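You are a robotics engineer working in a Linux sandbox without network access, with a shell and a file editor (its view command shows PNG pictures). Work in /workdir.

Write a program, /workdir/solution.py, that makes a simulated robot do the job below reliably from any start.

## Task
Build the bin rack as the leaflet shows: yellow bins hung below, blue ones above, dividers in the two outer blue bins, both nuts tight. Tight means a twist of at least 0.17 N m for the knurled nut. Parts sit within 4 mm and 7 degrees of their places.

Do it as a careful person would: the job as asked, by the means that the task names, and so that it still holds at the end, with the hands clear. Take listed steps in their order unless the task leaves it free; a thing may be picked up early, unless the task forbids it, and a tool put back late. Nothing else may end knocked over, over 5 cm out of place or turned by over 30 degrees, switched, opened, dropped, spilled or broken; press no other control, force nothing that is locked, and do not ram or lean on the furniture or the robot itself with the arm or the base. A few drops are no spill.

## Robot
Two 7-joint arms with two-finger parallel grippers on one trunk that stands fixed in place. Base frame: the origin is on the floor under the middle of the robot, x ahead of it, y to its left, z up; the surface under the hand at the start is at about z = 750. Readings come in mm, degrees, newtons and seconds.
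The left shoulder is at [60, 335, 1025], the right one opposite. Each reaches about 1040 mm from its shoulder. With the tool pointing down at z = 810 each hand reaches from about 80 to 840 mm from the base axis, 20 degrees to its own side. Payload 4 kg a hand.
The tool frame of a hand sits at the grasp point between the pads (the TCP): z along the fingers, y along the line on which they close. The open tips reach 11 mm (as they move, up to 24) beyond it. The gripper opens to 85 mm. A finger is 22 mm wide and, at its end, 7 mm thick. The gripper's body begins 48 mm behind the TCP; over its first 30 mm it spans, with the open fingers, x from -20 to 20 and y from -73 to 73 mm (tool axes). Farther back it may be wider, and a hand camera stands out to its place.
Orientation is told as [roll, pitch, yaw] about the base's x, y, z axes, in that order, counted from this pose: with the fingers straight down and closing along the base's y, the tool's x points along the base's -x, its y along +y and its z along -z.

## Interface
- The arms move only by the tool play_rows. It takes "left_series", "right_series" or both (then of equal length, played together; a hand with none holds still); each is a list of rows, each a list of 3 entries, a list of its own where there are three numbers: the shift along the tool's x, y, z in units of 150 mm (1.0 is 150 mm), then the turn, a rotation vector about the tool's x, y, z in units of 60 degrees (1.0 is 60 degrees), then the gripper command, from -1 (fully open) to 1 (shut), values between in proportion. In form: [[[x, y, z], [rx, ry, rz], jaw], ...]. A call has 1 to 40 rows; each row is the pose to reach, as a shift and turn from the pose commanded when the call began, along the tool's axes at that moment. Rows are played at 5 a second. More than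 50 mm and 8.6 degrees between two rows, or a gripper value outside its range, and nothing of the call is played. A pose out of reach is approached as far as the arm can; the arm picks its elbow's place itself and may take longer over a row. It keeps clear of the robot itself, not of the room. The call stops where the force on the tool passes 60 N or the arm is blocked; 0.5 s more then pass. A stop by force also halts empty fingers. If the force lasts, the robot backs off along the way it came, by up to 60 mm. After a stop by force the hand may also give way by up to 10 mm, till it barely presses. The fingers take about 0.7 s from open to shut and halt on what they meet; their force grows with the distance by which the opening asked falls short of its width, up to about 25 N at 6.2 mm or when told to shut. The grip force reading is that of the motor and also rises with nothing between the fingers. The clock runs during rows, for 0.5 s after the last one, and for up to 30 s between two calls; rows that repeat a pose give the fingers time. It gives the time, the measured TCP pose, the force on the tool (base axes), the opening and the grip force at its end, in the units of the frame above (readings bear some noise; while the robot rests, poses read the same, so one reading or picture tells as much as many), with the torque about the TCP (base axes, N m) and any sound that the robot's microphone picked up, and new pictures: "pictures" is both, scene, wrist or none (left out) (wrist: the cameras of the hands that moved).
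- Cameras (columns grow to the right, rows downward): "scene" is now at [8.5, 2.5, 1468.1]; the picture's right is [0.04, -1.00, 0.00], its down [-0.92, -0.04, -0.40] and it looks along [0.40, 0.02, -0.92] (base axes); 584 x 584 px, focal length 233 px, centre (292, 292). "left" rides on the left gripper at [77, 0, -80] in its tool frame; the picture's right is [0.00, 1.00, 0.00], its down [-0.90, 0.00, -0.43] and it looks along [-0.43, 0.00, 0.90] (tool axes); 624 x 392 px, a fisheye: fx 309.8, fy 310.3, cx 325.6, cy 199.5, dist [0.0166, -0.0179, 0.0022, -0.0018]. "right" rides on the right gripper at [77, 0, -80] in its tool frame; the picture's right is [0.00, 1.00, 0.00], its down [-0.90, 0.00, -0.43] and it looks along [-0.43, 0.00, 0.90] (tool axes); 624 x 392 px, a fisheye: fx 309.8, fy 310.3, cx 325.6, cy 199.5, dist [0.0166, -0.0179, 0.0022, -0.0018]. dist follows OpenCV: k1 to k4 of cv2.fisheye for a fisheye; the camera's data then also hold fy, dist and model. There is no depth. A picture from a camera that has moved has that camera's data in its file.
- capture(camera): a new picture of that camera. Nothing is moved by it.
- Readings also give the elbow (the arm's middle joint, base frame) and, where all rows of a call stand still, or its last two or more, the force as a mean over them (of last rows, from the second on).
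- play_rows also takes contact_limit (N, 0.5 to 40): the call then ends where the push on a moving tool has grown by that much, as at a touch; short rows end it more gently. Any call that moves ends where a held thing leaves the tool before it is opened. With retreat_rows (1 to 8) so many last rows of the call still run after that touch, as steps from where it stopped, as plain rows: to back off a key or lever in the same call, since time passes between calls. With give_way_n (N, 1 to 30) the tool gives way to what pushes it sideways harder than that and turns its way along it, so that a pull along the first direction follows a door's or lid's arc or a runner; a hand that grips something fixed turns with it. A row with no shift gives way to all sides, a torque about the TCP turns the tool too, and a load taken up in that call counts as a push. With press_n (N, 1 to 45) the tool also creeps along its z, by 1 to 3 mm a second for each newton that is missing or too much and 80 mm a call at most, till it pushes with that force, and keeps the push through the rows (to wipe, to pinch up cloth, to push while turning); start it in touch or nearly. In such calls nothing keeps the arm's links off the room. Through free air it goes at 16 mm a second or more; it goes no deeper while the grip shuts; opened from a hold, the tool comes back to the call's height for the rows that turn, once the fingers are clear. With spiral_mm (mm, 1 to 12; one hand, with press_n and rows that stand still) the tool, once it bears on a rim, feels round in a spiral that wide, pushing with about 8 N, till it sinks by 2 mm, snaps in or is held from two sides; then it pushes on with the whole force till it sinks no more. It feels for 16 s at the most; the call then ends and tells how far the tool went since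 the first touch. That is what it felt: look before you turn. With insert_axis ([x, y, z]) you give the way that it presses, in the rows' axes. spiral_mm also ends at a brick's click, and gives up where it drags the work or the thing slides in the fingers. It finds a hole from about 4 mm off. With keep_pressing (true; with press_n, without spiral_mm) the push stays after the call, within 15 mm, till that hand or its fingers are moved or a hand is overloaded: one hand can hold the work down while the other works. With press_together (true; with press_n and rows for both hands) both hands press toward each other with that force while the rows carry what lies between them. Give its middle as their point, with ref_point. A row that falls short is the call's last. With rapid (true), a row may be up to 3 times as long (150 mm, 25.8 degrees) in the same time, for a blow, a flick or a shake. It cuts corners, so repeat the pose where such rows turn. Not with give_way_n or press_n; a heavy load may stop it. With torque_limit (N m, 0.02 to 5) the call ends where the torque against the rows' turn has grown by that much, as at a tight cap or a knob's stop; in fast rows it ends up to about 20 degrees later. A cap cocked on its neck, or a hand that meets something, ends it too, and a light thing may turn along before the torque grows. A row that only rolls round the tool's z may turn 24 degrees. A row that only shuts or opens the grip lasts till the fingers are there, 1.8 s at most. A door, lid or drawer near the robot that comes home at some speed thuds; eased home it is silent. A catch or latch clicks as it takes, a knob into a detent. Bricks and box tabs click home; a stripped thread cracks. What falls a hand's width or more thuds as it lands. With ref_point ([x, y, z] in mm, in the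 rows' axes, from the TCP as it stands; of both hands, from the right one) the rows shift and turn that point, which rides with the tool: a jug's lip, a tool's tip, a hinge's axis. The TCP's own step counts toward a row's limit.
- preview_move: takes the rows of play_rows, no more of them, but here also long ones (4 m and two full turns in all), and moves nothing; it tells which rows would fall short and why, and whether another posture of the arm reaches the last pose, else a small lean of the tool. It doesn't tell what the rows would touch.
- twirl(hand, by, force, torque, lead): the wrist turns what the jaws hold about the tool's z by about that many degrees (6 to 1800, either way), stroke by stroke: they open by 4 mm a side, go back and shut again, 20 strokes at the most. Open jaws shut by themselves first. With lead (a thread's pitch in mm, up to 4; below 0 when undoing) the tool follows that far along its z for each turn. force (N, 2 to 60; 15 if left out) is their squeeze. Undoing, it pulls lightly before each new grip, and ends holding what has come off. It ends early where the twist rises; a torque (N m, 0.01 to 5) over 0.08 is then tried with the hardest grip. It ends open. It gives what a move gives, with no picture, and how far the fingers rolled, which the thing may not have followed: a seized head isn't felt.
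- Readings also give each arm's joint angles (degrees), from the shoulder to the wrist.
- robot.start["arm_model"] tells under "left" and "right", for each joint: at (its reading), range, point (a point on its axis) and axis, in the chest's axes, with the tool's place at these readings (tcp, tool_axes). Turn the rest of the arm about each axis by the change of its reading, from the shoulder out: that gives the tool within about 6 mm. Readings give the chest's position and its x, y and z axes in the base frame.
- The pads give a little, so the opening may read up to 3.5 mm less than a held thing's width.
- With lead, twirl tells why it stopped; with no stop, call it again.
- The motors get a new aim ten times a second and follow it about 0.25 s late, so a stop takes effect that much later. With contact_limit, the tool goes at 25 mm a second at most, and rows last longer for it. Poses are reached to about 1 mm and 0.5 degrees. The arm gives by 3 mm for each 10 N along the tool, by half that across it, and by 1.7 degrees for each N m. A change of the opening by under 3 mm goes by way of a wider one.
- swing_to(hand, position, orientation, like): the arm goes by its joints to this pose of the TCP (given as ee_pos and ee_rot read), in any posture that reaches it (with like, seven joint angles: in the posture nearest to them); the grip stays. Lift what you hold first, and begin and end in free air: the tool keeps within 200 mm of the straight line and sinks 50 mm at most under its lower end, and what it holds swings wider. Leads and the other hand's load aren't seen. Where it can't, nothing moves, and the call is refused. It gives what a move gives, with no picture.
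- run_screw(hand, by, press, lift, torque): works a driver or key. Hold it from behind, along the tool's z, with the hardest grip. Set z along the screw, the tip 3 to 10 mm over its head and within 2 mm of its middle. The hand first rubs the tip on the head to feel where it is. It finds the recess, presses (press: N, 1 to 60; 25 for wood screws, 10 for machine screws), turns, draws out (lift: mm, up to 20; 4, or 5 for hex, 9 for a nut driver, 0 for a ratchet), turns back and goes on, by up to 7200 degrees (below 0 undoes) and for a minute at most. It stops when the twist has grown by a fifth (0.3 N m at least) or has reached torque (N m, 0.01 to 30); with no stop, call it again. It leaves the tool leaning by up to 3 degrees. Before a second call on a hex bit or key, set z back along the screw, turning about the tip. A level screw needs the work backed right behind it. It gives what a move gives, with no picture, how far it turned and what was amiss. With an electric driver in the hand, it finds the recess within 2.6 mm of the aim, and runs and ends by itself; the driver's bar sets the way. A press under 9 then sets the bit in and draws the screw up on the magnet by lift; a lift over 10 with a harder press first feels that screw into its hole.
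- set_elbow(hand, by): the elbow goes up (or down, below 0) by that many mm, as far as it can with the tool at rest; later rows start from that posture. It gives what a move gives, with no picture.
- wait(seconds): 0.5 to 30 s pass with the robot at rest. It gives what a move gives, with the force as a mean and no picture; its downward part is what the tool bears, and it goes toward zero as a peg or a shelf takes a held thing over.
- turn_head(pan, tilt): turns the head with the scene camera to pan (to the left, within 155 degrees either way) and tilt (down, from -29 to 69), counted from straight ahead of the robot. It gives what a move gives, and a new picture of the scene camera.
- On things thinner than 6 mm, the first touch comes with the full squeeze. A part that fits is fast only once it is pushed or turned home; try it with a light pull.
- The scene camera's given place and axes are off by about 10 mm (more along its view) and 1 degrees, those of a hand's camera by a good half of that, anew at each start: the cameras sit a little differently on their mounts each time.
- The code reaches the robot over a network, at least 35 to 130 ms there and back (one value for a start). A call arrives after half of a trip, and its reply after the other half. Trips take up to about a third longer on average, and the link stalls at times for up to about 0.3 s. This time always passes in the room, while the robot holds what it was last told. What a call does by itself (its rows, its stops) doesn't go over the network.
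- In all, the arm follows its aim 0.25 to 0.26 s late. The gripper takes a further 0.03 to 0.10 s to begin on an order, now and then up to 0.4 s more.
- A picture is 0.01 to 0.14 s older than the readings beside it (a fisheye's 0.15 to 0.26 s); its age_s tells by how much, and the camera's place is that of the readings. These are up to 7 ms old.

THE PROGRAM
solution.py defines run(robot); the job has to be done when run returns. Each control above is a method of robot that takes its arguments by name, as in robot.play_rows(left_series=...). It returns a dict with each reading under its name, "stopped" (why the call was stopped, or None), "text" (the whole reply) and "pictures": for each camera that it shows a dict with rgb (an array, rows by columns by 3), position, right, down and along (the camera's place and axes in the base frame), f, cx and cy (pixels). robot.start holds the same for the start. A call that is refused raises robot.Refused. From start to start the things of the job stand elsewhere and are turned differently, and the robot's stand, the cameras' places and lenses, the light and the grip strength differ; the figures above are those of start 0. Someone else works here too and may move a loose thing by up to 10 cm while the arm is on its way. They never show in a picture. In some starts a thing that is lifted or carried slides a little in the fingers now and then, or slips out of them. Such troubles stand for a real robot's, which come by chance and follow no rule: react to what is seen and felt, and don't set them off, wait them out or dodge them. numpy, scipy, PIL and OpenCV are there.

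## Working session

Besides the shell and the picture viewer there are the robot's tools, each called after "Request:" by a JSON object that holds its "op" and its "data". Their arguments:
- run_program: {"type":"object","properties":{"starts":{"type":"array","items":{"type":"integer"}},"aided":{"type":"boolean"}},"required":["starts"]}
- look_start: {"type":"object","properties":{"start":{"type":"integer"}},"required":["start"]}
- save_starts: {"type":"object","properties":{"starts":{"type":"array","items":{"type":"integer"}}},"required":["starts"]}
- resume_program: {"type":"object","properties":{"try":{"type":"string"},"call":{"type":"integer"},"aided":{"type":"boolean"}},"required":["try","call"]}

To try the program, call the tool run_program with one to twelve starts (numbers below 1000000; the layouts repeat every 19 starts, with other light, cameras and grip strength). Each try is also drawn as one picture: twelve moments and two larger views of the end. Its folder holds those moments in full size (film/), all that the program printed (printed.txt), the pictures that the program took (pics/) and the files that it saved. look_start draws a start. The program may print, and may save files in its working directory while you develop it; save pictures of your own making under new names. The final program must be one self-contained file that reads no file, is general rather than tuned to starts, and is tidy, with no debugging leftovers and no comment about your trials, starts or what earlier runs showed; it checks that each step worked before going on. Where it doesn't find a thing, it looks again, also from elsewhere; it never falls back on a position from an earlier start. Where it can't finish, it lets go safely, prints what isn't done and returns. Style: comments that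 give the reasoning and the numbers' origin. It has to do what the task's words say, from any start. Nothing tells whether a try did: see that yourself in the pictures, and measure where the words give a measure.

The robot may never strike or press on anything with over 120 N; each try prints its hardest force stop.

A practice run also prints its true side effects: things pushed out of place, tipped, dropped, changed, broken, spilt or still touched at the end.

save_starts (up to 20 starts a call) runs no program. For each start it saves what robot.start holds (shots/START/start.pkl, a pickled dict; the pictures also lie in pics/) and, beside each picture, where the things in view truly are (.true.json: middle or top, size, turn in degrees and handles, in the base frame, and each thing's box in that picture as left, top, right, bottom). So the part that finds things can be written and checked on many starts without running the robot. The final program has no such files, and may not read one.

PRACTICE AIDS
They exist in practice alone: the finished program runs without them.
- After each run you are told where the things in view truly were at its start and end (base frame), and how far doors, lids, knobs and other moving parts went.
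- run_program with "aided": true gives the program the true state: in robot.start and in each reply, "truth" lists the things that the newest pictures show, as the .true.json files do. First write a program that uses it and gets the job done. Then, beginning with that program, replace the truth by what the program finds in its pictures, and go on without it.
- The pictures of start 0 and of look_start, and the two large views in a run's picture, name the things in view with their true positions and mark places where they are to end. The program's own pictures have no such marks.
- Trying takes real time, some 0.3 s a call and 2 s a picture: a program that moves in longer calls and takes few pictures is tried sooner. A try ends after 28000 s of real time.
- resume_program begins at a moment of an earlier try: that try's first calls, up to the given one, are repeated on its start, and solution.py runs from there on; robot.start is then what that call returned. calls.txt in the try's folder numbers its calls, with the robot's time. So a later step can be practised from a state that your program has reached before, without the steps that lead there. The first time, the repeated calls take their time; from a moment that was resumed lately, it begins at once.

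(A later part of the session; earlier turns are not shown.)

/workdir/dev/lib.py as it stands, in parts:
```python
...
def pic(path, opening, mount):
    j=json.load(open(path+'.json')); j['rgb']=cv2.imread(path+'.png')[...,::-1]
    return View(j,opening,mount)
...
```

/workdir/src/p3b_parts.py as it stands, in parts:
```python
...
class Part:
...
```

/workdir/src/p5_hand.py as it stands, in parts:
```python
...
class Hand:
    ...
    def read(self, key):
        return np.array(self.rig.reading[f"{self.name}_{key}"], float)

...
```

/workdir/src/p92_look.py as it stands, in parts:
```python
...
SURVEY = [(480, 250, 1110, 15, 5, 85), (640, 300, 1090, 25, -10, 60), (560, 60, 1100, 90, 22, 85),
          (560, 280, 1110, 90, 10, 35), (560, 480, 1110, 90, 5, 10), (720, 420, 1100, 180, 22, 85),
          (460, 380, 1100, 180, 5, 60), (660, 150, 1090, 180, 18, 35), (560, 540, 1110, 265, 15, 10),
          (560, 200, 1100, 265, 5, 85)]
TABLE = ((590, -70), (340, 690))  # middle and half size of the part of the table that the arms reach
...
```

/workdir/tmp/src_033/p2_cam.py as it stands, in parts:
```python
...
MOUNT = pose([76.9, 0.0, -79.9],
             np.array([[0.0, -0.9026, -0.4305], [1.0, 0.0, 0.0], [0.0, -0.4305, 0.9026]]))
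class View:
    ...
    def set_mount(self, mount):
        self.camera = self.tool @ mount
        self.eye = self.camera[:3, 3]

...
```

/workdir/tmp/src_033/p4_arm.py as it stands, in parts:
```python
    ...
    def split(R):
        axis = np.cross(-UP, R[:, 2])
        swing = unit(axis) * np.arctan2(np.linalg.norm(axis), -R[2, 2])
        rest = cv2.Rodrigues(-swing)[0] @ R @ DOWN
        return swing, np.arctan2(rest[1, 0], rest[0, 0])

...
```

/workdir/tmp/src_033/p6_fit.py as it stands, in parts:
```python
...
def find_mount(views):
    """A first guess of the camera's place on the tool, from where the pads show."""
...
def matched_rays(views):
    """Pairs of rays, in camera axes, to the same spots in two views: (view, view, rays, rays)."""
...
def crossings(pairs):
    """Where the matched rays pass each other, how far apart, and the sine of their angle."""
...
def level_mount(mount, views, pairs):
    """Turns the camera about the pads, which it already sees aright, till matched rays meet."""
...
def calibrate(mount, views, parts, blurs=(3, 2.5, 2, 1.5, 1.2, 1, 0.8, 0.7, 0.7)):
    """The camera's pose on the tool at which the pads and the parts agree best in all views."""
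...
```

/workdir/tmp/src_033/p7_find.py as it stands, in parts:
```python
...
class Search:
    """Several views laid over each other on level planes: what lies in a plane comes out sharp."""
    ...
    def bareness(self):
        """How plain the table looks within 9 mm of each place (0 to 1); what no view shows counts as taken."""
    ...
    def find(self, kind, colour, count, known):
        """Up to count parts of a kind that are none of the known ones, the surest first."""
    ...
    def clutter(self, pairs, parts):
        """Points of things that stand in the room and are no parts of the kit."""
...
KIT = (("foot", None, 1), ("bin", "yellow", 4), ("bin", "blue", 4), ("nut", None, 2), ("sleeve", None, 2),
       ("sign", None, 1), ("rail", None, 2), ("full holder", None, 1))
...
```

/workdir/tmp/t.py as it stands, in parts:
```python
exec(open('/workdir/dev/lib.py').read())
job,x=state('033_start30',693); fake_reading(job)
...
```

```bash
cd /workdir; cat src/p1_geom.py src/p2_cam.py src/p3a_shape.py src/p3b_parts.py
```

```text
import collections
import copy
import functools
import itertools

import cv2
import numpy as np
from scipy import ndimage
from scipy.optimize import least_squares, linear_sum_assignment
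from scipy.spatial.transform import Rotation

# ----------------------------------------------------------------------------
# Poses: 4 x 4 matrices in the base frame, mm and degrees
# ----------------------------------------------------------------------------
TABLE_Z = 750.0
X, Y, Z = np.eye(3)
UP = Z


def pose(position=(0, 0, 0), rotation=None):
    T = np.eye(4)
    T[:3, 3] = position
    if rotation is not None:
        T[:3, :3] = rotation
    return T


def turn(x=0.0, y=0.0, z=0.0):
    """The rotation matrix of a rotation vector in degrees."""
    return cv2.Rodrigues(np.radians(np.array([x, y, z], float)))[0]


def turn_vector(R):
    return Rotation.from_matrix(R[:3, :3]).as_rotvec(degrees=True)


def inverse(T):
    return pose(-T[:3, :3].T @ T[:3, 3], T[:3, :3].T)


def apply(T, points):
    return np.asarray(points, float) @ T[:3, :3].T + T[:3, 3]


def shifted(T, shift):
    return pose(shift) @ T


def backed(tool, distance):
    return tool @ pose(-distance * Z)


def nudged(T, step, centre):
    """T shifted by step[:3] and turned by step[3:] about a centre, all in base axes."""
    R = turn(*step[3:])
    return pose(centre + step[:3] + R @ (T[:3, 3] - centre), R @ T[:3, :3])


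def unit(v):
    return v / np.maximum(np.linalg.norm(v, axis=-1, keepdims=True), 1e-9)


def heading(T):
    return np.degrees(np.arctan2(T[1, 0], T[0, 0]))


def lean(T):
    return np.degrees(np.arccos(np.clip(T[2, 2], -1, 1)))


def gap(A, B):
    """How far two poses are apart: (mm, degrees)."""
    return (np.linalg.norm(A[:3, 3] - B[:3, 3]),
            np.linalg.norm(turn_vector(A[:3, :3].T @ B[:3, :3])))


# ----------------------------------------------------------------------------
# Hand cameras
# ----------------------------------------------------------------------------
# The camera's nominal place on the tool, from the robot's description.
MOUNT = pose([76.9, 0.0, -79.9],
             np.array([[0.0, -0.9026, -0.4305], [1.0, 0.0, 0.0], [0.0, -0.4305, 0.9026]]))


class View:
    """A fisheye picture with the pose of the tool that carried the camera."""

    def __init__(self, picture, opening, mount=MOUNT):
        axes = np.array([picture["right"], picture["down"], picture["along"]], float).T
        told = pose(picture["position"], Rotation.from_matrix(axes).as_matrix())
        self.tool = told @ inverse(MOUNT)
        self.rgb = np.ascontiguousarray(picture["rgb"][..., :3])
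        self.focal = np.array([picture["f"], picture["fy"]], float)
        self.centre = np.array([picture["cx"], picture["cy"]], float)
        self.dist = np.array(picture["dist"], float)
        self.opening = opening
        self.image = cv2.GaussianBlur(self.rgb.astype(np.float32), (0, 0), 0.6)
        self.clear, self.colours = None, {}
        self.hand, self.bodies = None, []  # whose camera it is, and the other hand as it stood
        self.set_mount(mount)

    def set_mount(self, mount):
        self.camera = self.tool @ mount
        self.eye = self.camera[:3, 3]

    def _bend(self, angle):
        a2 = angle * angle
        k = self.dist
        return angle * (1 + a2 * (k[0] + a2 * (k[1] + a2 * (k[2] + a2 * k[3]))))

    def project(self, points):
        c = (points - self.eye) @ self.camera[:3, :3]
        radius = np.maximum(np.hypot(c[..., 0], c[..., 1]), 1e-9)
        angle = np.arctan2(radius, c[..., 2])
        # The lens formula folds back beyond the picture's rim; keep such points outside.
        bent = np.where(angle < 1.25, self._bend(angle), 9.0)
        return c[..., :2] * (bent / radius)[..., None] * self.focal + self.centre

    def camera_rays(self, pixels):
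        d = (np.asarray(pixels, float) - self.centre) / self.focal
        bent = np.maximum(np.linalg.norm(d, axis=-1), 1e-9)
        angle = bent.copy()
        for _ in range(6):
            angle += bent - self._bend(angle)
        return np.concatenate([d * (np.sin(angle) / bent)[..., None], np.cos(angle)[..., None]], -1)

    def rays(self, pixels):
        return self.camera_rays(pixels) @ self.camera[:3, :3].T

    def on_plane(self, pixels, z):
        d = self.rays(pixels)
        return self.eye + d * ((z - self.eye[2]) / np.minimum(d[..., 2], -1e-3))[..., None]

    def shows(self, pixels):
        """Which pixels lie well inside both the picture and the lens's image circle."""
        height, width = self.rgb.shape[:2]
        x, y = pixels[..., 0], pixels[..., 1]
        return ((x > 5) & (x < width - 6) & (y > 5) & (y < height - 6)
                & (np.hypot(x - self.centre[0], y - self.centre[1]) < 312))

    def sample(self, pixels, image=None):
        return cv2.remap(self.image if image is None else image, pixels.astype(np.float32), None, cv2.INTER_LINEAR)

    def edges_near(self, points, tangents, reach):
        """The three strongest picture edges within reach pixels of each model point.

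        Gives the points' pixels, the normals there, and the edges' offsets and contrasts.
        """
        pixels = self.project(points)
        along = unit(self.project(points + 0.5 * tangents) - pixels)
        across = np.c_[-along[:, 1], along[:, 0]]
        offsets = np.arange(-reach - 1, reach + 1.01, 0.5)
        line = pixels[:, None] + offsets[None, :, None] * across[:, None]
        profile = sum(cv2.remap(self.image, (line + a * along[:, None]).astype(np.float32), None, cv2.INTER_CUBIC)
                      for a in (-1.2, 0, 1.2)) / 3
        # Contrast counts relative to the brightness there, so that shade and exposure matter little.
        step = np.linalg.norm(profile[:, 2:] - profile[:, :-2], axis=2)
        step /= 0.5 * np.linalg.norm(profile, axis=2).mean(1, keepdims=True) + 40
        peaks = np.where((step[:, 1:-1] > step[:, 2:]) & (step[:, 1:-1] >= step[:, :-2]), step[:, 1:-1], 0)
        best = np.argsort(-peaks, axis=1)[:, :3]
        a, b, c = (np.take_along_axis(step, best + k, 1) for k in (0, 1, 2))
        fine = np.clip(0.25 * (a - c) / np.minimum(a - 2 * b + c, -1e-6), -0.5, 0.5)
        return pixels, across, offsets[best + 2] + fine, np.take_along_axis(peaks, best, 1)


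# ----------------------------------------------------------------------------
# Shapes: unions of convex prisms
# ----------------------------------------------------------------------------
class Prism:
    """A convex outline drawn out from lo to hi along one axis (0, 1, 2 = x, y, z).

    The outline lies in the other two axes, taken in their order.  The side
    edges of a round prism show only where they form its outline.
    """

    def __init__(self, outline, lo, hi, axis=2, round_=False):
        outline = np.array(outline, float)
        lo, hi = min(lo, hi), max(lo, hi)
        low, high = (np.insert(outline, axis, level, axis=1) for level in (lo, hi))
        self.corners = np.vstack([low, high])
        along = np.eye(3)[axis]
        sides = unit(np.cross(np.roll(low, -1, 0) - low, along))
        sides *= np.sign(((low - low.mean(0)) * sides).sum(1))[:, None]
        self.planes = np.vstack([np.c_[sides, -(sides * low).sum(1)],
                                 np.r_[-along, lo], np.r_[along, -hi]])
        self.edges = []  # (start, end, normals of the two faces, smooth)
        for i, normal in enumerate(sides):
            j = (i + 1) % len(sides)
            self.edges += [(low[i], low[j], (normal, -along), False),
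                           (high[i], high[j], (normal, along), False),
                           (low[j], high[j], (normal, sides[j]), round_)]


def box(x, y, z):
    return Prism([(x[0], y[0]), (x[1], y[0]), (x[1], y[1]), (x[0], y[1])], *z)


def oval(x, y, rx, ry, count=24):
    a = np.arange(count) * 2 * np.pi / count
    grow = 2 / (1 + np.cos(np.pi / count))  # the polygon straddles the true curve
    return np.c_[x + grow * rx * np.cos(a), y + grow * ry * np.sin(a)]


def cylinder(x, y, radius, z, count=24):
    return Prism(oval(x, y, radius, radius, count), *z, round_=True)


def rim(outline, z, facing):
    """The edges round the mouth of a hole in a level face."""
    points = np.c_[outline, np.full(len(outline), z)]
    normal = UP * facing
    return [(p, q, (normal, normal), False) for p, q in zip(points, np.roll(points, -1, 0))]


class Shape:
    """Solids with sample points along the edges that their union really has."""

    def __init__(self, solids, rims=(), spacing=2.5):
        self.solids = solids
        self.planes = np.vstack([s.planes for s in solids])
        self.starts = np.cumsum([0] + [len(s.planes) for s in solids[:-1]])
        self.corners = np.vstack([s.corners for s in solids])
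        self.low, self.high = self.corners.min(0), self.corners.max(0)
        self.middle = (self.low + self.high) / 2
        self.radius = np.linalg.norm(self.corners - self.middle, axis=1).max()
        # Points spread through the body, where its colour shows from any side.
        self.core = np.vstack([c.mean(0) + share * (c[::max(1, len(c) // 12)] - c.mean(0))
                               for c in (s.corners for s in solids) for share in (0.3, 0.7)])
        rows = []
        for p, q, normals, smooth in [e for s in solids for e in s.edges] + list(rims):
            length = np.linalg.norm(q - p)
            count = max(1, round(length / spacing))
            rows += [(p + (q - p) * (i + 0.5) / count, unit(q - p), normals, smooth, length / count)
                     for i in range(count)]
        points, tangents, normals, smooth, lengths = (np.array(c) for c in zip(*rows))
        # An edge of one solid is no edge of the union where another solid carries on
        # one of its faces or covers it.
        a, b = normals[:, 0], normals[:, 1]
        is_rim = (a * b).sum(1) > 0.999
        on_a, on_b = np.cross(tangents, a), np.cross(tangents, b)
        on_a *= np.sign((on_a * b).sum(1))[:, None]
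        on_b *= np.sign((on_b * a).sum(1))[:, None]
        buried = ((self.distance(points + 0.6 * on_a - 0.02 * a) < 0)
                  | (self.distance(points + 0.6 * on_b - 0.02 * b) < 0)
                  | (self.distance(points + 0.1 * (a + b)) < 0))
        self.keep = is_rim | ~buried
        self.points, self.tangents, self.normals, self.smooth, self.lengths = (
            c[self.keep] for c in (points, tangents, normals, smooth, lengths))

    def distance(self, points):
        """Signed distance to the nearest solid; beyond a corner it errs on the short side."""
        heights = points @ self.planes[:, :3].T + self.planes[:, 3]
        return np.maximum.reduceat(heights, self.starts, axis=1).min(1)

    def crosses(self, starts, ends, grow=0.0):
        """Which of the straight paths pass through the shape, grown by so many mm."""
        height = starts @ self.planes[:, :3].T + self.planes[:, 3] - grow
        rate = (ends - starts) @ self.planes[:, :3].T
        t = -height / np.where(np.abs(rate) < 1e-9, 1e-9, rate)
        enter = np.maximum.reduceat(np.where(rate <= -1e-9, t, 0.0), self.starts, axis=1)
        leave = np.minimum.reduceat(np.where(rate > -1e-9, t, 1.0), self.starts, axis=1)
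        return (np.maximum(enter, 0) < np.minimum(leave, 1)).any(1)

    def visible(self, eye):
        """Indices of the edge samples seen from eye, and which of them form the outline."""
        facing = np.einsum("nij,nj->ni", self.normals, eye - self.points) > 0
        contour = facing[:, 0] != facing[:, 1]
        index = np.flatnonzero(contour | (facing.all(1) & ~self.smooth))
        points = self.points[index]
        index = index[~self.crosses(points, eye + 0 * points, -0.1)]
        points = self.points[index] + 0.3 * unit(self.normals[index].sum(1))
        return index, contour[index] & ~self.crosses(points, 2 * points - eye, -0.1)


# ----------------------------------------------------------------------------
# The kit's parts and the gripper, as measured in hand-camera pictures (mm)
# ----------------------------------------------------------------------------
POST_X, POST_TOP, COLLAR_TOP = 150.0, 160.0, 20.0
BLOCK_HEIGHT, SLEEVE_HEIGHT, SIGN_BLOCK_HEIGHT, NUT_HEIGHT = 36.0, 36.0, 17.5, 20.0
NOTCHES = (-102.0, -34.0, 34.0, 102.0)
BIN_WALL, HOOK_Y, HOOK_Z, SLOT_Y = 2.6, 36.1, 37.4, -1.8  # the middle and ceiling of the hook's gap


def make_bin():
    """Origin under its middle, +y toward the hook."""
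    side = [(-32, 0), (33.7, 0), (33.7, 39.4), (-20.6, 39.4), (-40.7, 21), (-40.7, 10.3)]
    inner = (BIN_WALL - 26.9, 26.9 - BIN_WALL)
    solids = [Prism(side, s * 26.9, s * inner[1], 0) for s in (-1, 1)]
    solids += [box(inner, (31.1, 33.7), (0, 39.4)), box(inner, (-32, 31.1), (0, BIN_WALL)),
               box(inner, (-40.7, -38.1), (10.3, 21)),
               Prism([(-32, 0), (-32, BIN_WALL), (-38.1, 10.3), (-40.7, 10.3)], *inner, 0),
               box((-20, 20), (33.7, 40.7), (37, 39.4)), box((-20, 20), (38.3, 40.7), (26.4, 37))]
    solids += [box((s * inner[1], s * 21.3), (SLOT_Y + 2 * t, SLOT_Y + 5.6 * t), (BIN_WALL, 35.2))
               for s in (-1, 1) for t in (-1, 1)]  # the ribs that form the divider's slots
    return Shape(solids)


def make_crosspiece(height, between):
    """Two end blocks with holes for the posts, and what joins them; x runs along it."""
    blocks = [box((s * 139.1, s * 160.9), (-8.9, 8.9), (0, height)) for s in (-1, 1)]
    rims = [edge for s in (-1, 1) for z, facing in ((height, 1), (0, -1))
            for edge in rim(oval(s * POST_X, 0, 5.4, 4.5, 12), z, facing)]
    return Shape(blocks + between, rims)


def make_rail():
    teeth = [Prism([(x - 12.8, 35.6), (x + 12.8, 35.6), (x + 10, 41.6), (x - 10, 41.6)], -1.6, 1.6, 1)
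             for x in (-68, 0, 68)]
    teeth += [Prism([(s * 123.2, 35.6), (s * 138.7, 35.6), (s * 136, 41.6), (s * 126, 41.6)], -1.6, 1.6, 1)
              for s in (-1, 1)]
    return make_crosspiece(35.6, teeth + [box((-139.1, 139.1), (-1.6, 1.6), (0, 35.6))])


def make_turned(steps, bore):
    """A round part from (radius, bottom, top) steps, with a hole through it."""
    hole = oval(0, 0, bore, bore, 12)
    return Shape([cylinder(0, 0, radius, z) for radius, *z in steps],
                 rim(hole, steps[-1][2], 1) + rim(hole, 0, -1))


def divider_solids(y):
    return [box((-23.2, 23.2), (y - 1.4, y + 1.4), (0, 34)), box((-10.9, 10.9), (y - 1.4, y + 1.4), (34, 47.3))]


HOLDER_SLOTS = (-22.5, 22.5)
HOLDER_BLOCK = box((-31, 31), (-36.5, 36.5), (0, 9.5))
SHAPES = {
    # The foot's origin lies between the posts; the bins hang over its plate, on the -y side.
    "foot": Shape([box((-165, 165), (-105, 25), (0, 6))]
                  + [cylinder(s * POST_X, 0, radius, z, 16) for s in (-1, 1)
                     for radius, z in ((8.6, (6, COLLAR_TOP)), (3.9, (COLLAR_TOP, POST_TOP - 2)))]),
    "bin": make_bin(),
    "rail": make_rail(),
    "sign": make_crosspiece(17.2, [box((-139.1, 139.1), (-4.8, 4.8), (9.3, 17.2)),
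                                   box((-99.7, 99.7), (-1.7, 1.7), (17.2, 51.3))]),
    "sleeve": make_turned([(9.8, 0, 35.7)], 4.9),
    "nut": make_turned([(7.9, 0, 9.7), (12, 9.7, NUT_HEIGHT)], 4.0),
    "divider": Shape(divider_solids(0)),
    "holder": Shape([HOLDER_BLOCK]),
    # Alone, a white divider hardly shows from afar; the pair in its wooden holder does.
    "full holder": Shape([solid for y in HOLDER_SLOTS for solid in divider_solids(y)] + [HOLDER_BLOCK]),
}
COLOURS = {"foot": "grey", "rail": "grey", "sign": "dark", "sleeve": "black", "nut": "red",
           "divider": "grey", "holder": "pale", "full holder": "pale"}


def tip_depth(opening):
    """How far the fingertips reach beyond the TCP: they swing on links 57.15 mm long."""
    return 11 + np.sqrt(57.15 ** 2 - (opening / 2 - 5.5) ** 2) - np.sqrt(57.15 ** 2 - 37.05 ** 2)


@functools.lru_cache(None)
def pad_shape(opening):
    """The finger ends as the camera sees them; their near edge is bevelled."""
    y, tip = opening / 2, tip_depth(opening) + 0.3
    return Shape([box((-10.8, 10.0), (s * y, s * (y + 7)), (tip - 37.5, tip)) for s in (-1, 1)], spacing=1.5)


@functools.lru_cache(None)
def gripper_shape(opening, with_camera=True, filled=False):
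    """The hand at an opening in whole mm, a little larger than it is; filled, nothing may pass between its fingers."""
    y, tip = opening / 2, tip_depth(opening)
    knee = min(63 + opening / 7, 70), -60 - 0.3 * opening  # the outer links' joint stays wide as the fingers shut
    solids = [box((-20, 20), (-38, 38), (-100, -48))]
    for s in (-1, 1):
        solids += [box((-11, 11), (s * y, s * (y + 7)), (tip - 38, tip)),
                   Prism([(s * (y + 7), tip - 5), (s * (y + 11), tip - 7), (s * (y + 14), tip - 20),
                          (s * (y + 14), tip - 44), (s * (y + 7), tip - 44)], -9, 9, 0),
                   Prism([(s * y, tip - 39), (s * (y + 15), tip - 42), (s * 38, -100), (s * 5, -100)], -19, 19, 0),
                   Prism([(s * y, tip - 39), (s * (y + 33), tip - 42), (s * knee[0], knee[1]), (s * 58, -100),
                          (s * 5, -100)], -15, 15, 0)]
    if filled:
        solids.append(box((-11, 11), (-y - 7, y + 7), (-48, tip_depth(0))))
    if with_camera:
        solids += [cylinder(0, 0, 45, (-310, -90), 8), box((-55, -20), (-16, 16), (-122, -82)),
                   box((64, 99), (-14, 14), (-118, -80)), box((20, 72), (-47, 47), (-168, -112))]
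    return Shape(solids, spacing=6)


class Part:
    def __init__(self, kind, T, colour=None, shape=None, placed=False):
        self.kind, self.pose, self.colour = kind, T, colour or COLOURS.get(kind)
        self.shape, self.placed = shape or SHAPES[kind], placed

    @property
    def middle(self):
        return apply(self.pose, self.shape.middle)

    def __str__(self):
        return f"{self.colour} bin" if self.kind == "bin" else self.kind
```

```bash
cd /workdir; cat src/p4_arm.py src/p5_hand.py dev/d_base.py dev/m8.py dev/m9.py dev/lib.py dev/mk.sh dev/sub.py
```

```text
# ----------------------------------------------------------------------------
# Arms: a model of their reach
# ----------------------------------------------------------------------------
# Lengths between the joints that robot.start["arm_model"] lists.
UPPER_ARM, FOREARM, WRIST_TO_TCP = 420.8, 314.4, 309.5
SIDE = {"left": 1.0, "right": -1.0}
DOWN = np.diag([-1.0, 1.0, -1.0])  # the tool's axes at roll, pitch, yaw = 0


def tool_axes(yaw, pitch=0.0, roll=0.0):
    return turn(z=yaw) @ turn(y=pitch) @ turn(x=roll) @ DOWN


def shoulder(hand):
    return np.array([60.0, SIDE[hand] * 335.0, 1025.0])


def arm_points(hand, tools, swivel=10.0):
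    """Shoulder, elbow and wrist for a stack of tool poses, the elbow raised and swung out by swivel."""
    root, wrist = shoulder(hand), tools[:, :3, 3] - WRIST_TO_TCP * tools[:, :3, 2]
    length = np.linalg.norm(wrist - root, axis=1, keepdims=True)
    ahead = (wrist - root) / length
    above = unit(UP - ahead * ahead[:, 2:])
    out = np.cos(np.radians(swivel)) * above + SIDE[hand] * np.sin(np.radians(swivel)) * np.cross(above, ahead)
    cosine = np.clip((UPPER_ARM ** 2 + length ** 2 - FOREARM ** 2) / (2 * UPPER_ARM * length), -1, 1 - 1e-9)
    return root, root + UPPER_ARM * (ahead * cosine + out * np.sqrt(1 - cosine ** 2)), wrist


def arms_apart(hand, tools, other, other_tool, other_elbow=None):
    """For each pose, how near the middle lines of the two arms come, from the elbows to the grippers."""
    def spine(name, poses, known_elbow=None):
        _, elbow, wrist = arm_points(name, poses)
        elbow = elbow if known_elbow is None else known_elbow[None]
        s = np.linspace(0, 1, 7)[None, :, None]
        flange = poses[:, :3, 3] - 100 * poses[:, :3, 2]
        return np.concatenate([a[:, None] + s * (b - a)[:, None] for a, b in ((elbow, wrist), (wrist, flange))], 1)

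    apart = spine(hand, tools)[:, :, None] - spine(other, other_tool[None], other_elbow)[0]
    return np.linalg.norm(apart, axis=3).min((1, 2))


def joint_angles(hand, tools):
    """Joint angles for a stack of tool poses, and how many mm of stretch the arm has left."""
    def about(axis, angles):
        return Rotation.from_euler(axis, angles[:, None]).as_matrix()

    side = SIDE[hand]
    root, elbow, wrist = arm_points(hand, tools)
    upper = (elbow - root) / UPPER_ARM
    q1, q2 = np.arctan2(upper[:, 1], upper[:, 0]), np.arccos(np.clip(upper[:, 2], -1, 1))
    R = about("z", q1) @ about("y", q2)
    fore = np.einsum("nji,nj->ni", R, unit(wrist - elbow))
    q3, q4 = np.arctan2(fore[:, 1], fore[:, 0]), np.arccos(np.clip(fore[:, 2], -1, 1))
    W = (R @ about("z", q3) @ about("y", q4)).transpose(0, 2, 1) @ tools[:, :3, :3]
    q5, q6 = np.arctan2(W[:, 1, 2], W[:, 0, 2]), np.arccos(np.clip(W[:, 2, 2], -1, 1))
    q7 = np.arctan2(-W[:, 2, 1], W[:, 2, 0])
    angles = np.degrees(np.stack([-side * q1, q2, side * q3, q4, side * q5, q6, side * q7], 1))
    return angles, UPPER_ARM + FOREARM - np.linalg.norm(wrist - root, axis=1)


def reach_margin(hand, tools):
    """Degrees that the tightest joint has to spare at each pose (ranges from arm_model).

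    The wrist is kept bent and off its side, since rows cannot follow through its singular pose.
    """
    q, stretch = joint_angles(hand, tools)
    return np.min([np.minimum(q[:, 3] - 2, 2.0 * stretch), 145 - q[:, 3], 126 - q[:, 1],
                   150 - np.abs(q[:, 4]), q[:, 5] - 8, 117 - q[:, 5], 175 - np.abs(q[:, 6])], axis=0)


def blend(A, B, shares, long_way=False):
    """Poses between A and B: the tool's axis swings the short way and it rolls either way."""
    def split(R):
        axis = np.cross(-UP, R[:, 2])
        swing = unit(axis) * np.arctan2(np.linalg.norm(axis), -R[2, 2])
        rest = cv2.Rodrigues(-swing)[0] @ R @ DOWN
        return swing, np.arctan2(rest[1, 0], rest[0, 0])

    (swing_a, roll_a), (swing_b, roll_b) = split(A[:3, :3]), split(B[:3, :3])
    roll = (roll_b - roll_a + np.pi) % (2 * np.pi) - np.pi
    if long_way:
        roll -= np.copysign(2 * np.pi, roll)
    s = np.asarray(shares, float)[:, None]
    poses = np.tile(np.eye(4), (len(s), 1, 1))
    poses[:, :3, :3] = (Rotation.from_rotvec(swing_a + s * (swing_b - swing_a))
                        * Rotation.from_rotvec((roll_a + s * roll) * UP)).as_matrix() @ DOWN
    poses[:, :3, 3] = A[:3, 3] + s * (B[:3, 3] - A[:3, 3])
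    return poses


def sweep(hand, A, B, count=24):
    """Poses from A to B, rolling the way on which the last joint does not pass its stop."""
    shares = np.linspace(0, 1, count + 1)
    poses = blend(A, B, shares)
    if np.abs(np.diff(joint_angles(hand, poses)[0][:, 6])).max() > 180:
        poses = blend(A, B, shares, long_way=True)
    return poses


# ----------------------------------------------------------------------------
# Hands: playing rows and taking pictures
# ----------------------------------------------------------------------------
# The arm lands on steps of 1 mm and 0.5 degrees; this is the variance of such rounding.
ROUNDING = np.diag([1.0] * 3 + [0.25] * 3) / 12


class Setback(Exception):
    """A step did not go as planned; the job looks again and tries anew."""

    def __init__(self, reason, part=None):
        super().__init__(reason)
        self.part = part  # the part whose place is no longer known


def paced(poses, speed):
    """Rows along a string of close poses that set off and arrive gently, at most speed mm and speed / 5 degrees."""
    run = np.cumsum([0] + [max(distance, 5 * angle, 1e-6) for distance, angle in map(gap, poses, poses[1:])])
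    s = np.linspace(0, 1, 1 + int(np.ceil(1.5 * run[-1] / speed)))[1:]  # the top speed is 1.5 times the mean
    places = np.interp(run[-1] * s * s * (3 - 2 * s), run, np.arange(len(poses)))
    before = np.minimum(places.astype(int), len(poses) - 2)
    return [blend(poses[i], poses[i + 1], [place - i])[0] for i, place in zip(before, places)]


def line(start, goal, step):
    """Evenly spaced poses up to goal, at most step mm and step / 2 degrees apart."""
    distance, angle = gap(start, goal)
    count = int(np.ceil(max(distance, 2 * angle, 1e-3) / step))
    return blend(start, goal, np.arange(1, count + 1) / count)


class Hand:
    def __init__(self, rig, name):
        self.rig, self.name = rig, name
        self.mount = MOUNT
        self.offsets = []  # between the tool as the pictures tell it and as the readings do
        self.order = self.opening  # the opening last asked for
        self.load = self.grip = self.grasp = None  # the part held, its pose in the tool's frame, and how
        self.tries = 0  # how often the load was brought to its place anew
        self.lose_aim()

    def read(self, key):
        return np.array(self.rig.reading[f"{self.name}_{key}"], float)

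    @property
    def opening(self):
        return float(self.read("gripper_width"))

    @property
    def wrench(self):
        """Force and torque on the tool; the force as a mean, where the last call ended at rest."""
        mean = f"{self.name}_mean force" in self.rig.reading
        return np.r_[self.read("mean force" if mean else "force"), self.read("moment")]

    def told_pose(self):
        roll, pitch, yaw = self.read("ee_rot")
        return pose(self.read("ee_pos"), tool_axes(yaw, pitch, roll))

    @property
    def tool(self):
        """The tool's pose, in the same frame as everything that its camera measures."""
        told, offset = self.told_pose(), np.mean(self.offsets[-20:] or [np.zeros(6)], axis=0)
        return pose(told[:3, 3] + offset[:3], turn(*offset[3:]) @ told[:3, :3])

    @property
    def body(self):
        return Part("hand", self.tool, shape=gripper_shape(round(max(self.opening, self.order))))

    def apart(self, tools, other_tool=None):
        """How near this arm comes to the other one at each pose."""
        other = self.rig.other(self)
        other_tool = other.tool if other_tool is None else other_tool
        return arms_apart(self.name, tools, other.name, other_tool, other.read("elbow"))

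    @property
    def astray(self):
        """The robot picks the elbow's place; over many rows it wanders, even across the shoulder's top."""
        angles, elbow = self.read("joint angles"), arm_points(self.name, self.tool[None])[1][0]
        return min(angles[1], angles[5]) < 0 or np.linalg.norm(self.read("elbow") - elbow) > 130

    def raise_elbow(self):
        low = arm_points(self.name, self.tool[None])[1][0, 2] - self.read("elbow")[2]
        if low > 20:
            self.rig.call("set_elbow", hand=self.name, by=float(low))

    def can_follow(self, path):
        """The robot's own word on whether the arm gets through these poses."""
        chosen = np.array(path)[np.linspace(0, len(path) - 1, min(len(path), 40)).round().astype(int)]
        reply = self.rig.call("preview_move", **{f"{self.name}_series": self.rows(chosen)})
        return f"{self.name} hand would fall short" not in reply

    def view(self):
        """The picture that came with the last reading."""
        view = View(self.rig.reading["pictures"][self.name], self.opening, self.mount)
        view.hand, view.bodies = self, [self.rig.other(self).body]
        told = self.told_pose()
        self.offsets.append(np.r_[view.tool[:3, 3] - told[:3, 3], turn_vector(view.tool[:3, :3] @ told[:3, :3].T)])
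        return view

    # Rows count from the commanded pose, which no reading gives.  So it is carried along
    # as the aim, with its covariance, and each reading in free air corrects it a little.
    def lose_aim(self):
        self.aim, self.doubt = self.tool, 12 * ROUNDING

    def follow(self, path, touched):
        """Moves the aim to the path's end, or after a touch to where on it the tool stands."""
        aim, unsure = path[-1], np.zeros(6)
        if touched:
            legs = zip([self.aim, *path], path)
            places = [(T, b[:3, 3] - a[:3, 3]) for a, b in legs for T in blend(a, b, np.linspace(0, 1, 9))]
            tool = self.tool
            aim, step = min(places, key=lambda place: np.hypot(*gap(place[0], tool)))
            unsure[:3] = 2 * unit(step)
        lever = np.eye(6)
        lever[:3, 3:] = np.radians(np.cross(np.eye(3), aim[:3, 3] - self.aim[:3, 3])).T
        self.aim, self.doubt = aim, lever @ self.doubt @ lever.T + 0.1 * ROUNDING + np.outer(unsure, unsure)
        if np.linalg.norm(self.read("force")) < 2.5 and np.linalg.norm(self.read("moment")) < 0.15:
            tool = self.tool
            miss = np.r_[tool[:3, 3] - aim[:3, 3], turn_vector(tool[:3, :3] @ aim[:3, :3].T)]
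            if np.abs(miss).max() > 4:
                self.lose_aim()
                return
            gain = self.doubt @ np.linalg.inv(self.doubt + 1.5 * ROUNDING)
            self.aim, self.doubt = nudged(aim, gain @ miss, aim[:3, 3]), self.doubt - gain @ self.doubt

    def rows(self, poses):
        jaw, rows, last = float(np.clip(1 - self.order / 42.5, -1, 1)), [], np.zeros(3)
        for step in inverse(self.aim) @ poses:
            short = turn_vector(step)  # beyond half a turn, the vector has to go on growing
            last = min(short, short - 360 * unit(short), key=lambda vector: np.linalg.norm(vector - last))
            rows.append([(step[:3, 3] / 150).tolist(), (last / 60).tolist(), jaw])
        return rows

    def way(self, goal, speed=40.0):
        """Rows straight to goal."""
        return paced(sweep(self.name, self.aim, goal), speed)

    def play(self, path, **options):
        return self.rig.play({self: path}, **options)

    def set_opening(self, opening, **options):
        self.order = opening
        return self.play([self.aim], **options)

    @property
    def holds(self):
        """The pads give, so a held part reads up to 3.5 mm thin; empty fingers shut to nothing."""
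        return self.opening > max(self.grasp.width - 5, 1.2)

    def look(self):
        """A new picture; two rows of rest, since a picture is a quarter second older than its pose."""
        self.play([self.aim], rest=1, picture=True)
        return self.view()


class Rig:
    """The robot with its newest reading."""

    def __init__(self, robot):
        self.robot, self.reading = robot, robot.start
        self.left, self.right = Hand(self, "left"), Hand(self, "right")
        self.hands = (self.left, self.right)

    def other(self, hand):
        return self.left if hand is self.right else self.right

    def call(self, control, **arguments):
        try:
            reply = getattr(self.robot, control)(**arguments)
        except self.robot.Refused as refusal:
            raise Setback(f"{control} was refused: {refusal}") from None
        if "time_s" in reply:
            self.reading = {key: value for key, value in self.reading.items() if "mean" not in key} | dict(reply)
        return reply

    def play(self, paths, rest=0, picture=False, **options):
        """Leads each hand through its poses; gives the reason if a call ended early."""
        count = max(len(path) for path in paths.values()) + rest
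        paths = {hand: np.array(path)[np.minimum(np.arange(count), len(path) - 1)] for hand, path in paths.items()}
        done, stop = 0, None
        while done < count and not stop:
            # A call takes 40 rows, and a rotation vector is unambiguous below half a turn.
            end = min(done + 40, count)
            for hand, path in paths.items():
                end = min([end] + [i for i in range(done + 1, end) if gap(hand.aim, path[i])[1] > 165])
            series = {f"{hand.name}_series": hand.rows(path[done:end]) for hand, path in paths.items()}
            if picture and end == count:
                options["pictures"] = "wrist"
            reply = self.call("play_rows", **series, **options)
            stop = reply["stopped"] or ("out of reach" if "out of reach" in reply["text"] else None)
            touched = bool(stop) and "as was asked" in reply["text"]
            for hand, path in paths.items():
                if (stop and not touched) or "press_n" in options or "give_way_n" in options:
                    hand.lose_aim()
                else:
                    hand.follow(path[done:end], touched)
                if hand.load:
                    hand.load.pose = hand.tool @ hand.grip
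                    if "left the tool" in (stop or "") or not hand.holds:
                        part, hand.load = hand.load, None
                        raise Setback(f"the {part} slipped out of the fingers", part)
            done = end
        return stop


# ---------------- development only ----------------
import re, pickle, base64, time, zlib, copyreg, os
np.set_printoptions(precision=2, suppress=True, linewidth=200)
LOG = open('dev.txt', 'w')
def vec(A, B):
    D = inverse(A) @ B
    return np.r_[D[:3, 3], turn_vector(D)]
def overlay(v, parts, blockers, z=2):
    im = cv2.resize((255 * (v.rgb[..., ::-1] / 255.) ** 0.7).astype('u1'), None, fx=z, fy=z, interpolation=cv2.INTER_CUBIC)
    for p in parts:
        s = Sight.of_part(v, p, blockers)
        if len(s.points) < 2: continue
        s.equations(p.pose, 0.8)
        for u, w in zip(v.project(apply(p.pose, s.points)), s.support):
            cv2.circle(im, tuple(np.round(((u + .5) * z - .5) * 16).astype(int)), 13, (0, 255, 0) if w > 0.25 else (0, 0, 255), -1, cv2.LINE_AA, 4)
    return im
CALLS = [0]; SHOT = [0]
_call = Rig.call
def call(self, control, **a):
    CALLS[0] += 1
    r = _call(self, control, **a)
    if control not in ('play_rows', 'wait', 'preview_move') or 'short' in r['text'] or (r['stopped'] and 'as was asked' not in r['stopped']) or any(k in a for k in ('press_n', 'torque_limit')):
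        print(f'  #{CALLS[0]} {control}', {k: v for k, v in a.items() if 'series' not in k}, '|', ' / '.join(l for l in r['text'].split('\n') if not l.startswith(('left_', 'right_', 'time_s', 'chest', 'head')) and 'joints allow' not in l)[:400], file=LOG, flush=True)
    return r
Rig.call = call
def tag(m): return f"{m.hand.name[0].upper()}{m.grasp.width:.0f}/{np.degrees(np.arccos(-m.grasp.pose[2,2])):.0f}"
def describe(job, e):
    t = f"{e.part} {e.part.middle.astype(int)} {tag(e.take)}" + (f">{tag(e.put)}" if e.meetings else '')
    if e.place not in job.open_places(): t += f"->STATION{e.place.pose[:3,3].astype(int)}"
    return t + f"={e.cost:.1f}"
PROBING = []
def probe(job, hand, nut, yaw, lean_, way):
    """The twist about the stud against the hand's turn, in small steps."""
    spot = nut.pose[:3, 3]
    for way in ([1] if way > 0 else [1, -1]):
        hand.set_opening(NUT_OPENING); job.onto_nut(hand, nut_hold(spot, yaw, lean_))
        def twist():
            w = []
            for _ in range(4): job.rig.call('wait', seconds=0.5); w.append(hand.wrench)
            f, m = np.mean(w, 0).reshape(2, 3)
            return (m + np.cross(hand.tool[:3, 3] - spot, f) / 1000)[2]
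        zero = twist(); hand.set_opening(0, rest=1); out = []
        for a in (0, 1, 2, 3, 4, 6, 8, 12, 16, 22, 30):
            hand.play(line(hand.aim, nut_hold(spot, yaw - way * a, lean_), 3), rest=1); out.append('%d:%.2f' % (a, twist() - zero))
        print('PROBE', way, lean_, ' '.join(out), file=LOG, flush=True)
        hand.set_opening(NUT_OPENING); job.follow(hand, hand.way(nut_hold(spot + 3 * UP, yaw, lean_)))
def note(self, what, *w):
    if what == 'STEP': return snap(self)
    if what == 'BROUGHT': return snap(self, hand=w[0], place=w[1], watcher=w[2])
    if what == 'PROBE': return probe(self, *w) if PROBING else None
    if what == 'PLAN': w = [describe(self, w[0])]
    out = [f'#{CALLS[0]} t{self.rig.reading["time_s"]:.0f}', what]
    if what == 'leg' and max(w[-1]) < 1 and max(abs(w[3])) < 2.5 and not w[2]: out[0] = '~' + out[0]
    if what in ('down', 'lifted', 'open') and not (what != 'open' and w[0]) or not self.steps: out[0] = '~' + out[0]
    if w and isinstance(w[0], Part) and len(w) == 4:
        p, before, views, score = w
        out += [str(p), np.round(p.pose[:3, 3], 1), 'd', vec(before, p.pose), '%.2f' % score, 'seen %.0f' % getattr(p, 'seen', -1)]
        if self.steps:
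            SHOT[0] += 1; out.append(f'o{SHOT[0]:03d}')
            ps = [p] if p.kind != 'foot' else [q for q in self.world.parts if q.placed]
            pickle.dump(dict(views=[(v.hand.name, v.tool, v.camera, v.opening, int(v.rgb.sum())) for v in views], bodies=[(h.tool, round(h.opening)) for h in self.rig.hands], grasp=[h.grasp and h.grasp.pose for h in self.rig.hands], part=(p.kind, p.pose, p.colour), before=before,
                             parts=[(q.kind, q.pose, q.colour, q.placed) for q in self.world.parts if q is not p]), open(f'o{SHOT[0]:03d}.pkl', 'wb'))
            cv2.imwrite(f'o{SHOT[0]:03d}.jpg', overlay(views[-1], ps, self.world.parts), [1, 85])
    else:
        for x in w:
            if isinstance(x, Hand): out += ['e', np.round(vec(x.aim, x.tool), 1), 'F', np.round(x.read('force') @ x.tool[:3, :3], 1), 'M', x.read('moment') @ x.tool[:3, :3], 'w', x.opening]
            elif isinstance(x, str) and 'stopped in row' in x: out.append('STOP' + x[14:18] + ('touch' if 'as was asked' in x else x[30:80]))
            elif isinstance(x, float): out.append('%.2f' % x)
            else: out.append(x)
    print(re.sub(r'\[ ', '[', re.sub(' +', ' ', ' '.join(map(str, out)))), file=LOG, flush=True)
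Mover.note = note
class P(pickle.Pickler):
    def reducer_override(self, o):
        if isinstance(o, Shape):
            for k, v in SHAPES.items():
                if v is o: return _shape, (k,)
        return NotImplemented
    def persistent_id(self, o):
        if isinstance(o, type) and o.__name__ in ('Job', 'Rig', 'Hand', 'World', 'Part', 'Place', 'Grasp', 'Errand', 'Move', 'Setback', 'Grid'): return o.__name__
        if o is _shape: return '_shape'
def _shape(k): return SHAPES[k]
class U(pickle.Unpickler):
    def persistent_load(self, n): return globals()[n]
def snap(job, **extra):
    import io
    rig = job.rig; keep = rig.robot, rig.reading; rig.robot = rig.reading = None
    b = io.BytesIO(); P(b).dump((job, extra, CALLS[0])); rig.robot, rig.reading = keep
    open(f'state{CALLS[0]:04d}.bin', 'wb').write(zlib.compress(b.getvalue()))
    print(f'SNAP {CALLS[0]}', file=LOG, flush=True)
def thaw(robot, blob=None):
    import io
    job, extra, CALLS[0] = U(io.BytesIO(zlib.decompress(blob or base64.b64decode(STATE)))).load()
    job.rig.robot, job.rig.reading = robot, robot.start
    return job, extra
def run(robot):
    if STATE: job, x = thaw(robot)
    else: job, x = Job(robot), {}
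    if 'hand' in x:
        try:
            part, place = x['hand'].load, x['place']
            job.seat(x['hand'], place, x['watcher']) if place.carrier else job.stand(x['hand'], place)
            if place in job.open_places(): place.book(part); job.progress()
            job.setback = None
        except Setback as s: job.setback = s; job.note('SETBACK', s)
    job.build()
    undone = job.finish()
    print("Not done: " + "; ".join(undone) + "." if undone else "The rack is built and both nuts are tight.")
DROP = {'rail': 0.3, 'bin': 0.16, 'sleeve': 0.45, 'divider': 0.7, 'sign': 0.4, 'nut': 0.55}
def induce(job):
    """Opens the fingers somewhere on the way, once for some of the parts."""
    rng = np.random.default_rng(int(abs(job.rig.reading['left_ee_pos'][0] * 10 + job.rig.reading['pictures']['left']['rgb'].sum())))
    done = job.__dict__.setdefault('dropped', [])
    follow = Mover.follow
    def dropping(self, hand, path, picture=False):
        part = hand.load
        if part and path is not None and len(path) > 6 and part not in done and not self.setback and not getattr(self, 'skip', 0):
            done.append(part)
            if rng.random() < DROP[part.kind]:
                self.skip = 1
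                k = int(rng.integers(1, len(path)))
                if k > 4: hand.play(path[:k - 4])
                leg = np.array(path[max(0, k - 4):k + 3]); rows = hand.rows(leg)
                for r in rows[min(k, 4) - 1:]: r[2] = float(1 - min(85, hand.grasp.width + 14) / 42.5)
                self.rig.call('play_rows', **{hand.name + '_series': rows + rows[-1:] * 2})
                hand.order = 0; hand.lose_aim(); hand.load = None; part.pose = hand.tool @ hand.grip; hand.set_opening(0)
                self.note('INDUCED', str(part), part.middle.astype(int), f'{k}/{len(path)}')
                raise Setback(f"the {part} slipped out of the fingers", part)
        if part and part not in done: self.skip = 0 if self.setbacks == 0 else 1
        follow(self, hand, path, picture)
    Mover.follow = dropping
    progress = Job.progress
    def p(self): self.skip = 0; progress(self)
    Job.progress = p
TRUTH = {}
_call2 = Rig.call
def call2(self, control, **a):
    r = _call2(self, control, **a)
    if 'truth' in r:
        try: pickle.dump(r['truth'], open(f'truth{CALLS[0]:04d}.pkl', 'wb'))
        except Exception as e: print(e, file=LOG)
    return r
Rig.call = call2
def run(robot):
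    if STATE and robot.start['time_s'] > 1:
        job, x = thaw(robot); PROBING.append(1)
        far = [p for p in job.steps[-1] if not p.tight][0]; near = [p for p in job.steps[-1] if p.tight][0]
        job.tighten(far); job.tighten(near); return
    else:
        job, x = Job(robot), {}
        if 'truth' in robot.start: induce(job)
    if 'hand' in x:
        try:
            part, place = x['hand'].load, x['place']
            job.seat(x['hand'], place, x['watcher']) if place.carrier else job.stand(x['hand'], place)
            if place in job.open_places(): place.book(part); job.progress()
            job.setback = None
        except Setback as s: job.setback = s; job.note('SETBACK', s)
    job.build()
    undone = job.finish()
    print("Not done: " + "; ".join(undone) + "." if undone else "The rack is built and both nuts are tight.")
import pickle,sys,time,glob,json
for f in sorted(glob.glob('/workdir/src/p[0-9]*.py')): exec(compile(open(f).read(),f,'exec'))
np.set_printoptions(precision=2,suppress=True,linewidth=170)
NM={'small bin':'bin','bin rail':'rail','header sign':'sign','rack foot':'foot','spacer sleeve':'sleeve','bin divider':'divider'}
def truth(s):
    out=[]
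    for o in json.load(open(f'/workdir/shots/{s%19}/pics/000_scene.true.json'))['things']:
        k=NM[o['name']]; T=pose([*o['centre'][:2],o['centre'][2]-o['size'][2]/2],turn(z=o['yaw']))
        if k=='foot': T=T@pose([0,40,0])
        p=Part(k,T); p.tilt=o['tilt']; out.append(p)
    return out
def survey(s):
    S=pickle.load(open(f'/workdir/surv/{s}.pkl','rb'))
    V={h:[View(r['pictures'][h],r[h+'_gripper_width']) for r in S] for h in('left','right')}
    for h in V:
        for v in V[h]: v.hand=h
    return V
def tile(ims,n,path='/workdir/tmp/a.png'):
    ims=[i if i.ndim==3 else np.dstack([i]*3) for i in ims]
    H=max(i.shape[0] for i in ims);W=max(i.shape[1] for i in ims)
    ims=[np.pad(i,((0,H-i.shape[0]),(0,W-i.shape[1]),(0,0))) for i in ims]
    while len(ims)%n: ims.append(ims[0]*0)
    cv2.imwrite(path,np.vstack([np.hstack(ims[i:i+n]) for i in range(0,len(ims),n)]))
def overlay(v,parts,z=2,pads=True,gamma=0.7,crop=None,blockers=None):
    im=cv2.resize((255*(v.rgb[...,::-1]/255.)**gamma).astype('u1'),None,fx=z,fy=z,interpolation=cv2.INTER_CUBIC)
    for T,s in [(p.pose,Sight.of_part(v,p,blockers or parts)) for p in parts]+([(v.tool,Sight.of_pads(v))] if pads else []):
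        if len(s.points)<2: continue
        s.equations(T,0.8)
        for u,w in zip(v.project(apply(T,s.points)),s.support): cv2.circle(im,tuple(np.round(((u+.5)*z-.5)*16).astype(int)),13,(0,255,0) if w>0.25 else (0,0,255),-1,cv2.LINE_AA,4)
    if crop is not None: im=im[max(0,int(crop[1]*z)):int(crop[3]*z),max(0,int(crop[0]*z)):int(crop[2]*z)]
    return im
def md(m): d=inverse(MOUNT)@m; return np.r_[d[:3,3],turn_vector(d)]
import io,zlib,os
def _shape(k): return SHAPES[k]
class _U(pickle.Unpickler):
    def persistent_load(self, n): return globals()[n]
def state(run, call):
    d=sorted(glob.glob(f'/workdir/runs/{run}*'))[-1] if '/' not in run else run
    return _U(io.BytesIO(zlib.decompress(open(f'{d}/state{call:04d}.bin','rb').read()))).load()[:2]
def pic(path, opening, mount):
    j=json.load(open(path+'.json')); j['rgb']=cv2.imread(path+'.png')[...,::-1]
    return View(j,opening,mount)
_PICS={}
def load_obs(d,n):
    if '/' not in d: d=sorted(glob.glob(f'/workdir/runs/{d}*'))[-1]
    o=pickle.load(open(f'{d}/{n}.pkl','rb'))
    if d not in _PICS:
        fs=sorted(glob.glob(f'{d}/pics/*t.json'),key=lambda f:int(f.split('/')[-1].split('_')[0])); _PICS[d]=[(f[:-5],json.load(open(f))) for f in fs]
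    views=[]
    for name,tool,camera,opening,*key in o['views']:
        eye=apply(tool,MOUNT[:3,3])
        c=[f for f,j in _PICS[d] if f.endswith(name) and np.linalg.norm(eye-j['position'])<0.06]
        vs=[pic(f,opening,inverse(tool)@camera) for f in c]
        if key: vs=[v for v in vs if int(v.rgb.sum())==key[0]]
        v=vs[0]; v.hand=name; views.append(v)
    o['views']=views; k,T,c=o['part']; o['part']=Part(k,T,c)
    ps=[]
    for k,T,c,pl in o['parts']: p=Part(k,T,c); p.placed=pl; ps.append(p)
    o['parts']=ps
    if 'bodies' in o: o['bodies']=[Part('hand',T,shape=gripper_shape(w)) for T,w in o['bodies']]
    return o
def fake_reading(job):
    """Readings made up from the hands' aims, for offline planning."""
    r={}
    for h in job.rig.hands:
        R=h.aim[:3,:3]@DOWN
        r[f'{h.name}_ee_pos']=h.aim[:3,3]; r[f'{h.name}_ee_rot']=Rotation.from_matrix(R).as_euler('xyz',degrees=True)
        r[f'{h.name}_gripper_width']=h.grasp.width if h.load else h.order
        r[f'{h.name}_elbow']=arm_points(h.name,h.aim[None])[1][0]
        r[f'{h.name}_joint angles']=joint_angles(h.name,h.aim[None])[0][0]
        h.offsets=[]
    job.rig.reading=r
#!/bin/bash
# usage: mk.sh main.py [state.bin] -> src/p*.py + dev base + main (+ embedded state) into solution.py
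cd /workdir; cat $(LC_ALL=C ls src/p[0-9]*.py) dev/d_base.py $1 > solution.py
if [ -n "$2" ]; then echo "STATE = '$(base64 -w0 $2)'" >> solution.py; else echo "STATE = None" >> solution.py; fi
python -m py_compile solution.py && wc -l solution.py
def sub(f,*pairs):
    f='/workdir/src/'+f if '/' not in f else f
    s=open(f).read()
    for a,b in zip(pairs[::2],pairs[1::2]):
        assert s.count(a)==1,(f,s.count(a),a)
        s=s.replace(a,b)
    open(f,'w').write(s)
def between(f,a,b,new):
    f='/workdir/src/'+f if '/' not in f else f
    s=open(f).read(); i=s.index(a); j=s.index(b,i) if b else len(s)
    open(f,'w').write(s[:i]+new+s[j:])
```

```bash
cd /workdir; ls runs/037_start31 runs/037_start31/pics | head -80; cat runs/037_start31/calls.txt | cut -c1-200; cat runs/037_start31/dev.txt | head; free -m; ulimit -a | grep -i mem
```

```text
runs/037_start31:
calls.txt
dev.txt
film
film.png
pics
printed.txt
solution.py
state0000.bin
truth0001.pkl
truth0002.pkl
truth0003.pkl
truth0004.pkl
truth0005.pkl
truth0006.pkl
truth0007.pkl
truth0008.pkl
truth0009.pkl
truth0010.pkl

runs/037_start31/pics:
000_left.json
000_left.png
000_right.json
000_right.png
000_scene.json
000_scene.png
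001_left.json
001_left.png
001_right.json
001_right.png
002_left.json
002_left.png
002_right.json
002_right.png
003_left.json
003_left.png
003_right.json
003_right.png
005_left.json
005_left.png
005_right.json
005_right.png
006_left.json
006_left.png
006_right.json
006_right.png
008_left.json
008_left.png
008_right.json
008_right.png
009_left.json
009_left.png
009_right.json
009_right.png
011_left.json
011_left.png
011_right.json
011_right.png
012_left.json
012_left.png
012_right.json
012_right.png
014_left.json
014_left.png
014_right.json
014_right.png
1 2.4 s play_rows
2 4.4 s play_rows
3 8.2 s play_rows
4 10.8 s play_rows
5 13.5 s play_rows
6 18.1 s play_rows
7 20.7 s play_rows
8 23.9 s play_rows
9 28.3 s play_rows
10 31.7 s play_rows
SNAP 0
               total        used        free      shared  buff/cache   available
Mem:            3984         304        3751          13         106        3680
Swap:              0           0           0
max locked memory           (kbytes, -l) 8192
max memory size             (kbytes, -m) unlimited
virtual memory              (kbytes, -v) unlimited
```

```bash
cd /workdir; export OMP_NUM_THREADS=1; cat > dev/t_mem.py <<'E'
exec(open('/workdir/dev/lib.py').read())
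import resource, tracemalloc
d=sys.argv[1]
def rss(): return resource.getrusage(resource.RUSAGE_SELF).ru_maxrss//1024
class H:
    def __init__(s,n): s.name=n; s.mount=MOUNT
hands={n:H(n) for n in ('left','right')}
fs=sorted(glob.glob(f'{d}/pics/*t.json'))
fs=[f for f in fs if not f.split('/')[-1].startswith('000')][:20]
views=[]
cnt=collections.Counter()
for f in fs:
    n='left' if 'left' in f.split('/')[-1] else 'right'
    v=pic(f[:-5],SURVEY[cnt[n]][5],MOUNT); cnt[n]+=1; v.hand=hands[n]; views.append(v)
t0=time.time()
def tick(w): print(w,round(time.time()-t0),rss(),'MB',flush=True)
pairs=[]
own={h:[v for v in views if v.hand is h] for h in hands.values()}
for hand in hands.values():
    hand.mount=find_mount(own[hand]); tick('mount')
    for v in own[hand]: v.set_mount(hand.mount)
    m=matched_rays(own[hand]); tick('match')
    hand.mount=level_mount(hand.mount,own[hand],m); pairs+=m; tick('level')
search,parts=Search(views,*TABLE),[]
for kind,colour,count in KIT:
    parts+=search.find(kind,colour,count,parts); tick(f'{kind} {len(parts)}')
for hand in hands.values():
    hand.mount=calibrate(hand.mount,own[hand],[Part(p.kind,p.pose,p.colour) for p in parts]); tick('cal')
points, apart, sine = crossings(pairs); print(len(points))
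c=search.clutter(pairs,parts); tick(f'clutter {len(c)}')
search.bareness(); tick('bare')
E
timeout 560 python dev/t_mem.py runs/037_start31
```

```text
mount 0 200 MB
match 1 292 MB
level 1 292 MB
mount 1 292 MB
match 2 303 MB
level 2 303 MB
foot 1 17 303 MB
bin 5 22 312 MB
bin 9 24 315 MB
nut 11 25 337 MB
sleeve 13 25 361 MB
sign 14 31 406 MB
rail 16 35 406 MB
full holder 17 37 426 MB
cal 38 426 MB
cal 39 426 MB
1751
clutter 477 41 426 MB
bare 42 426 MB
```

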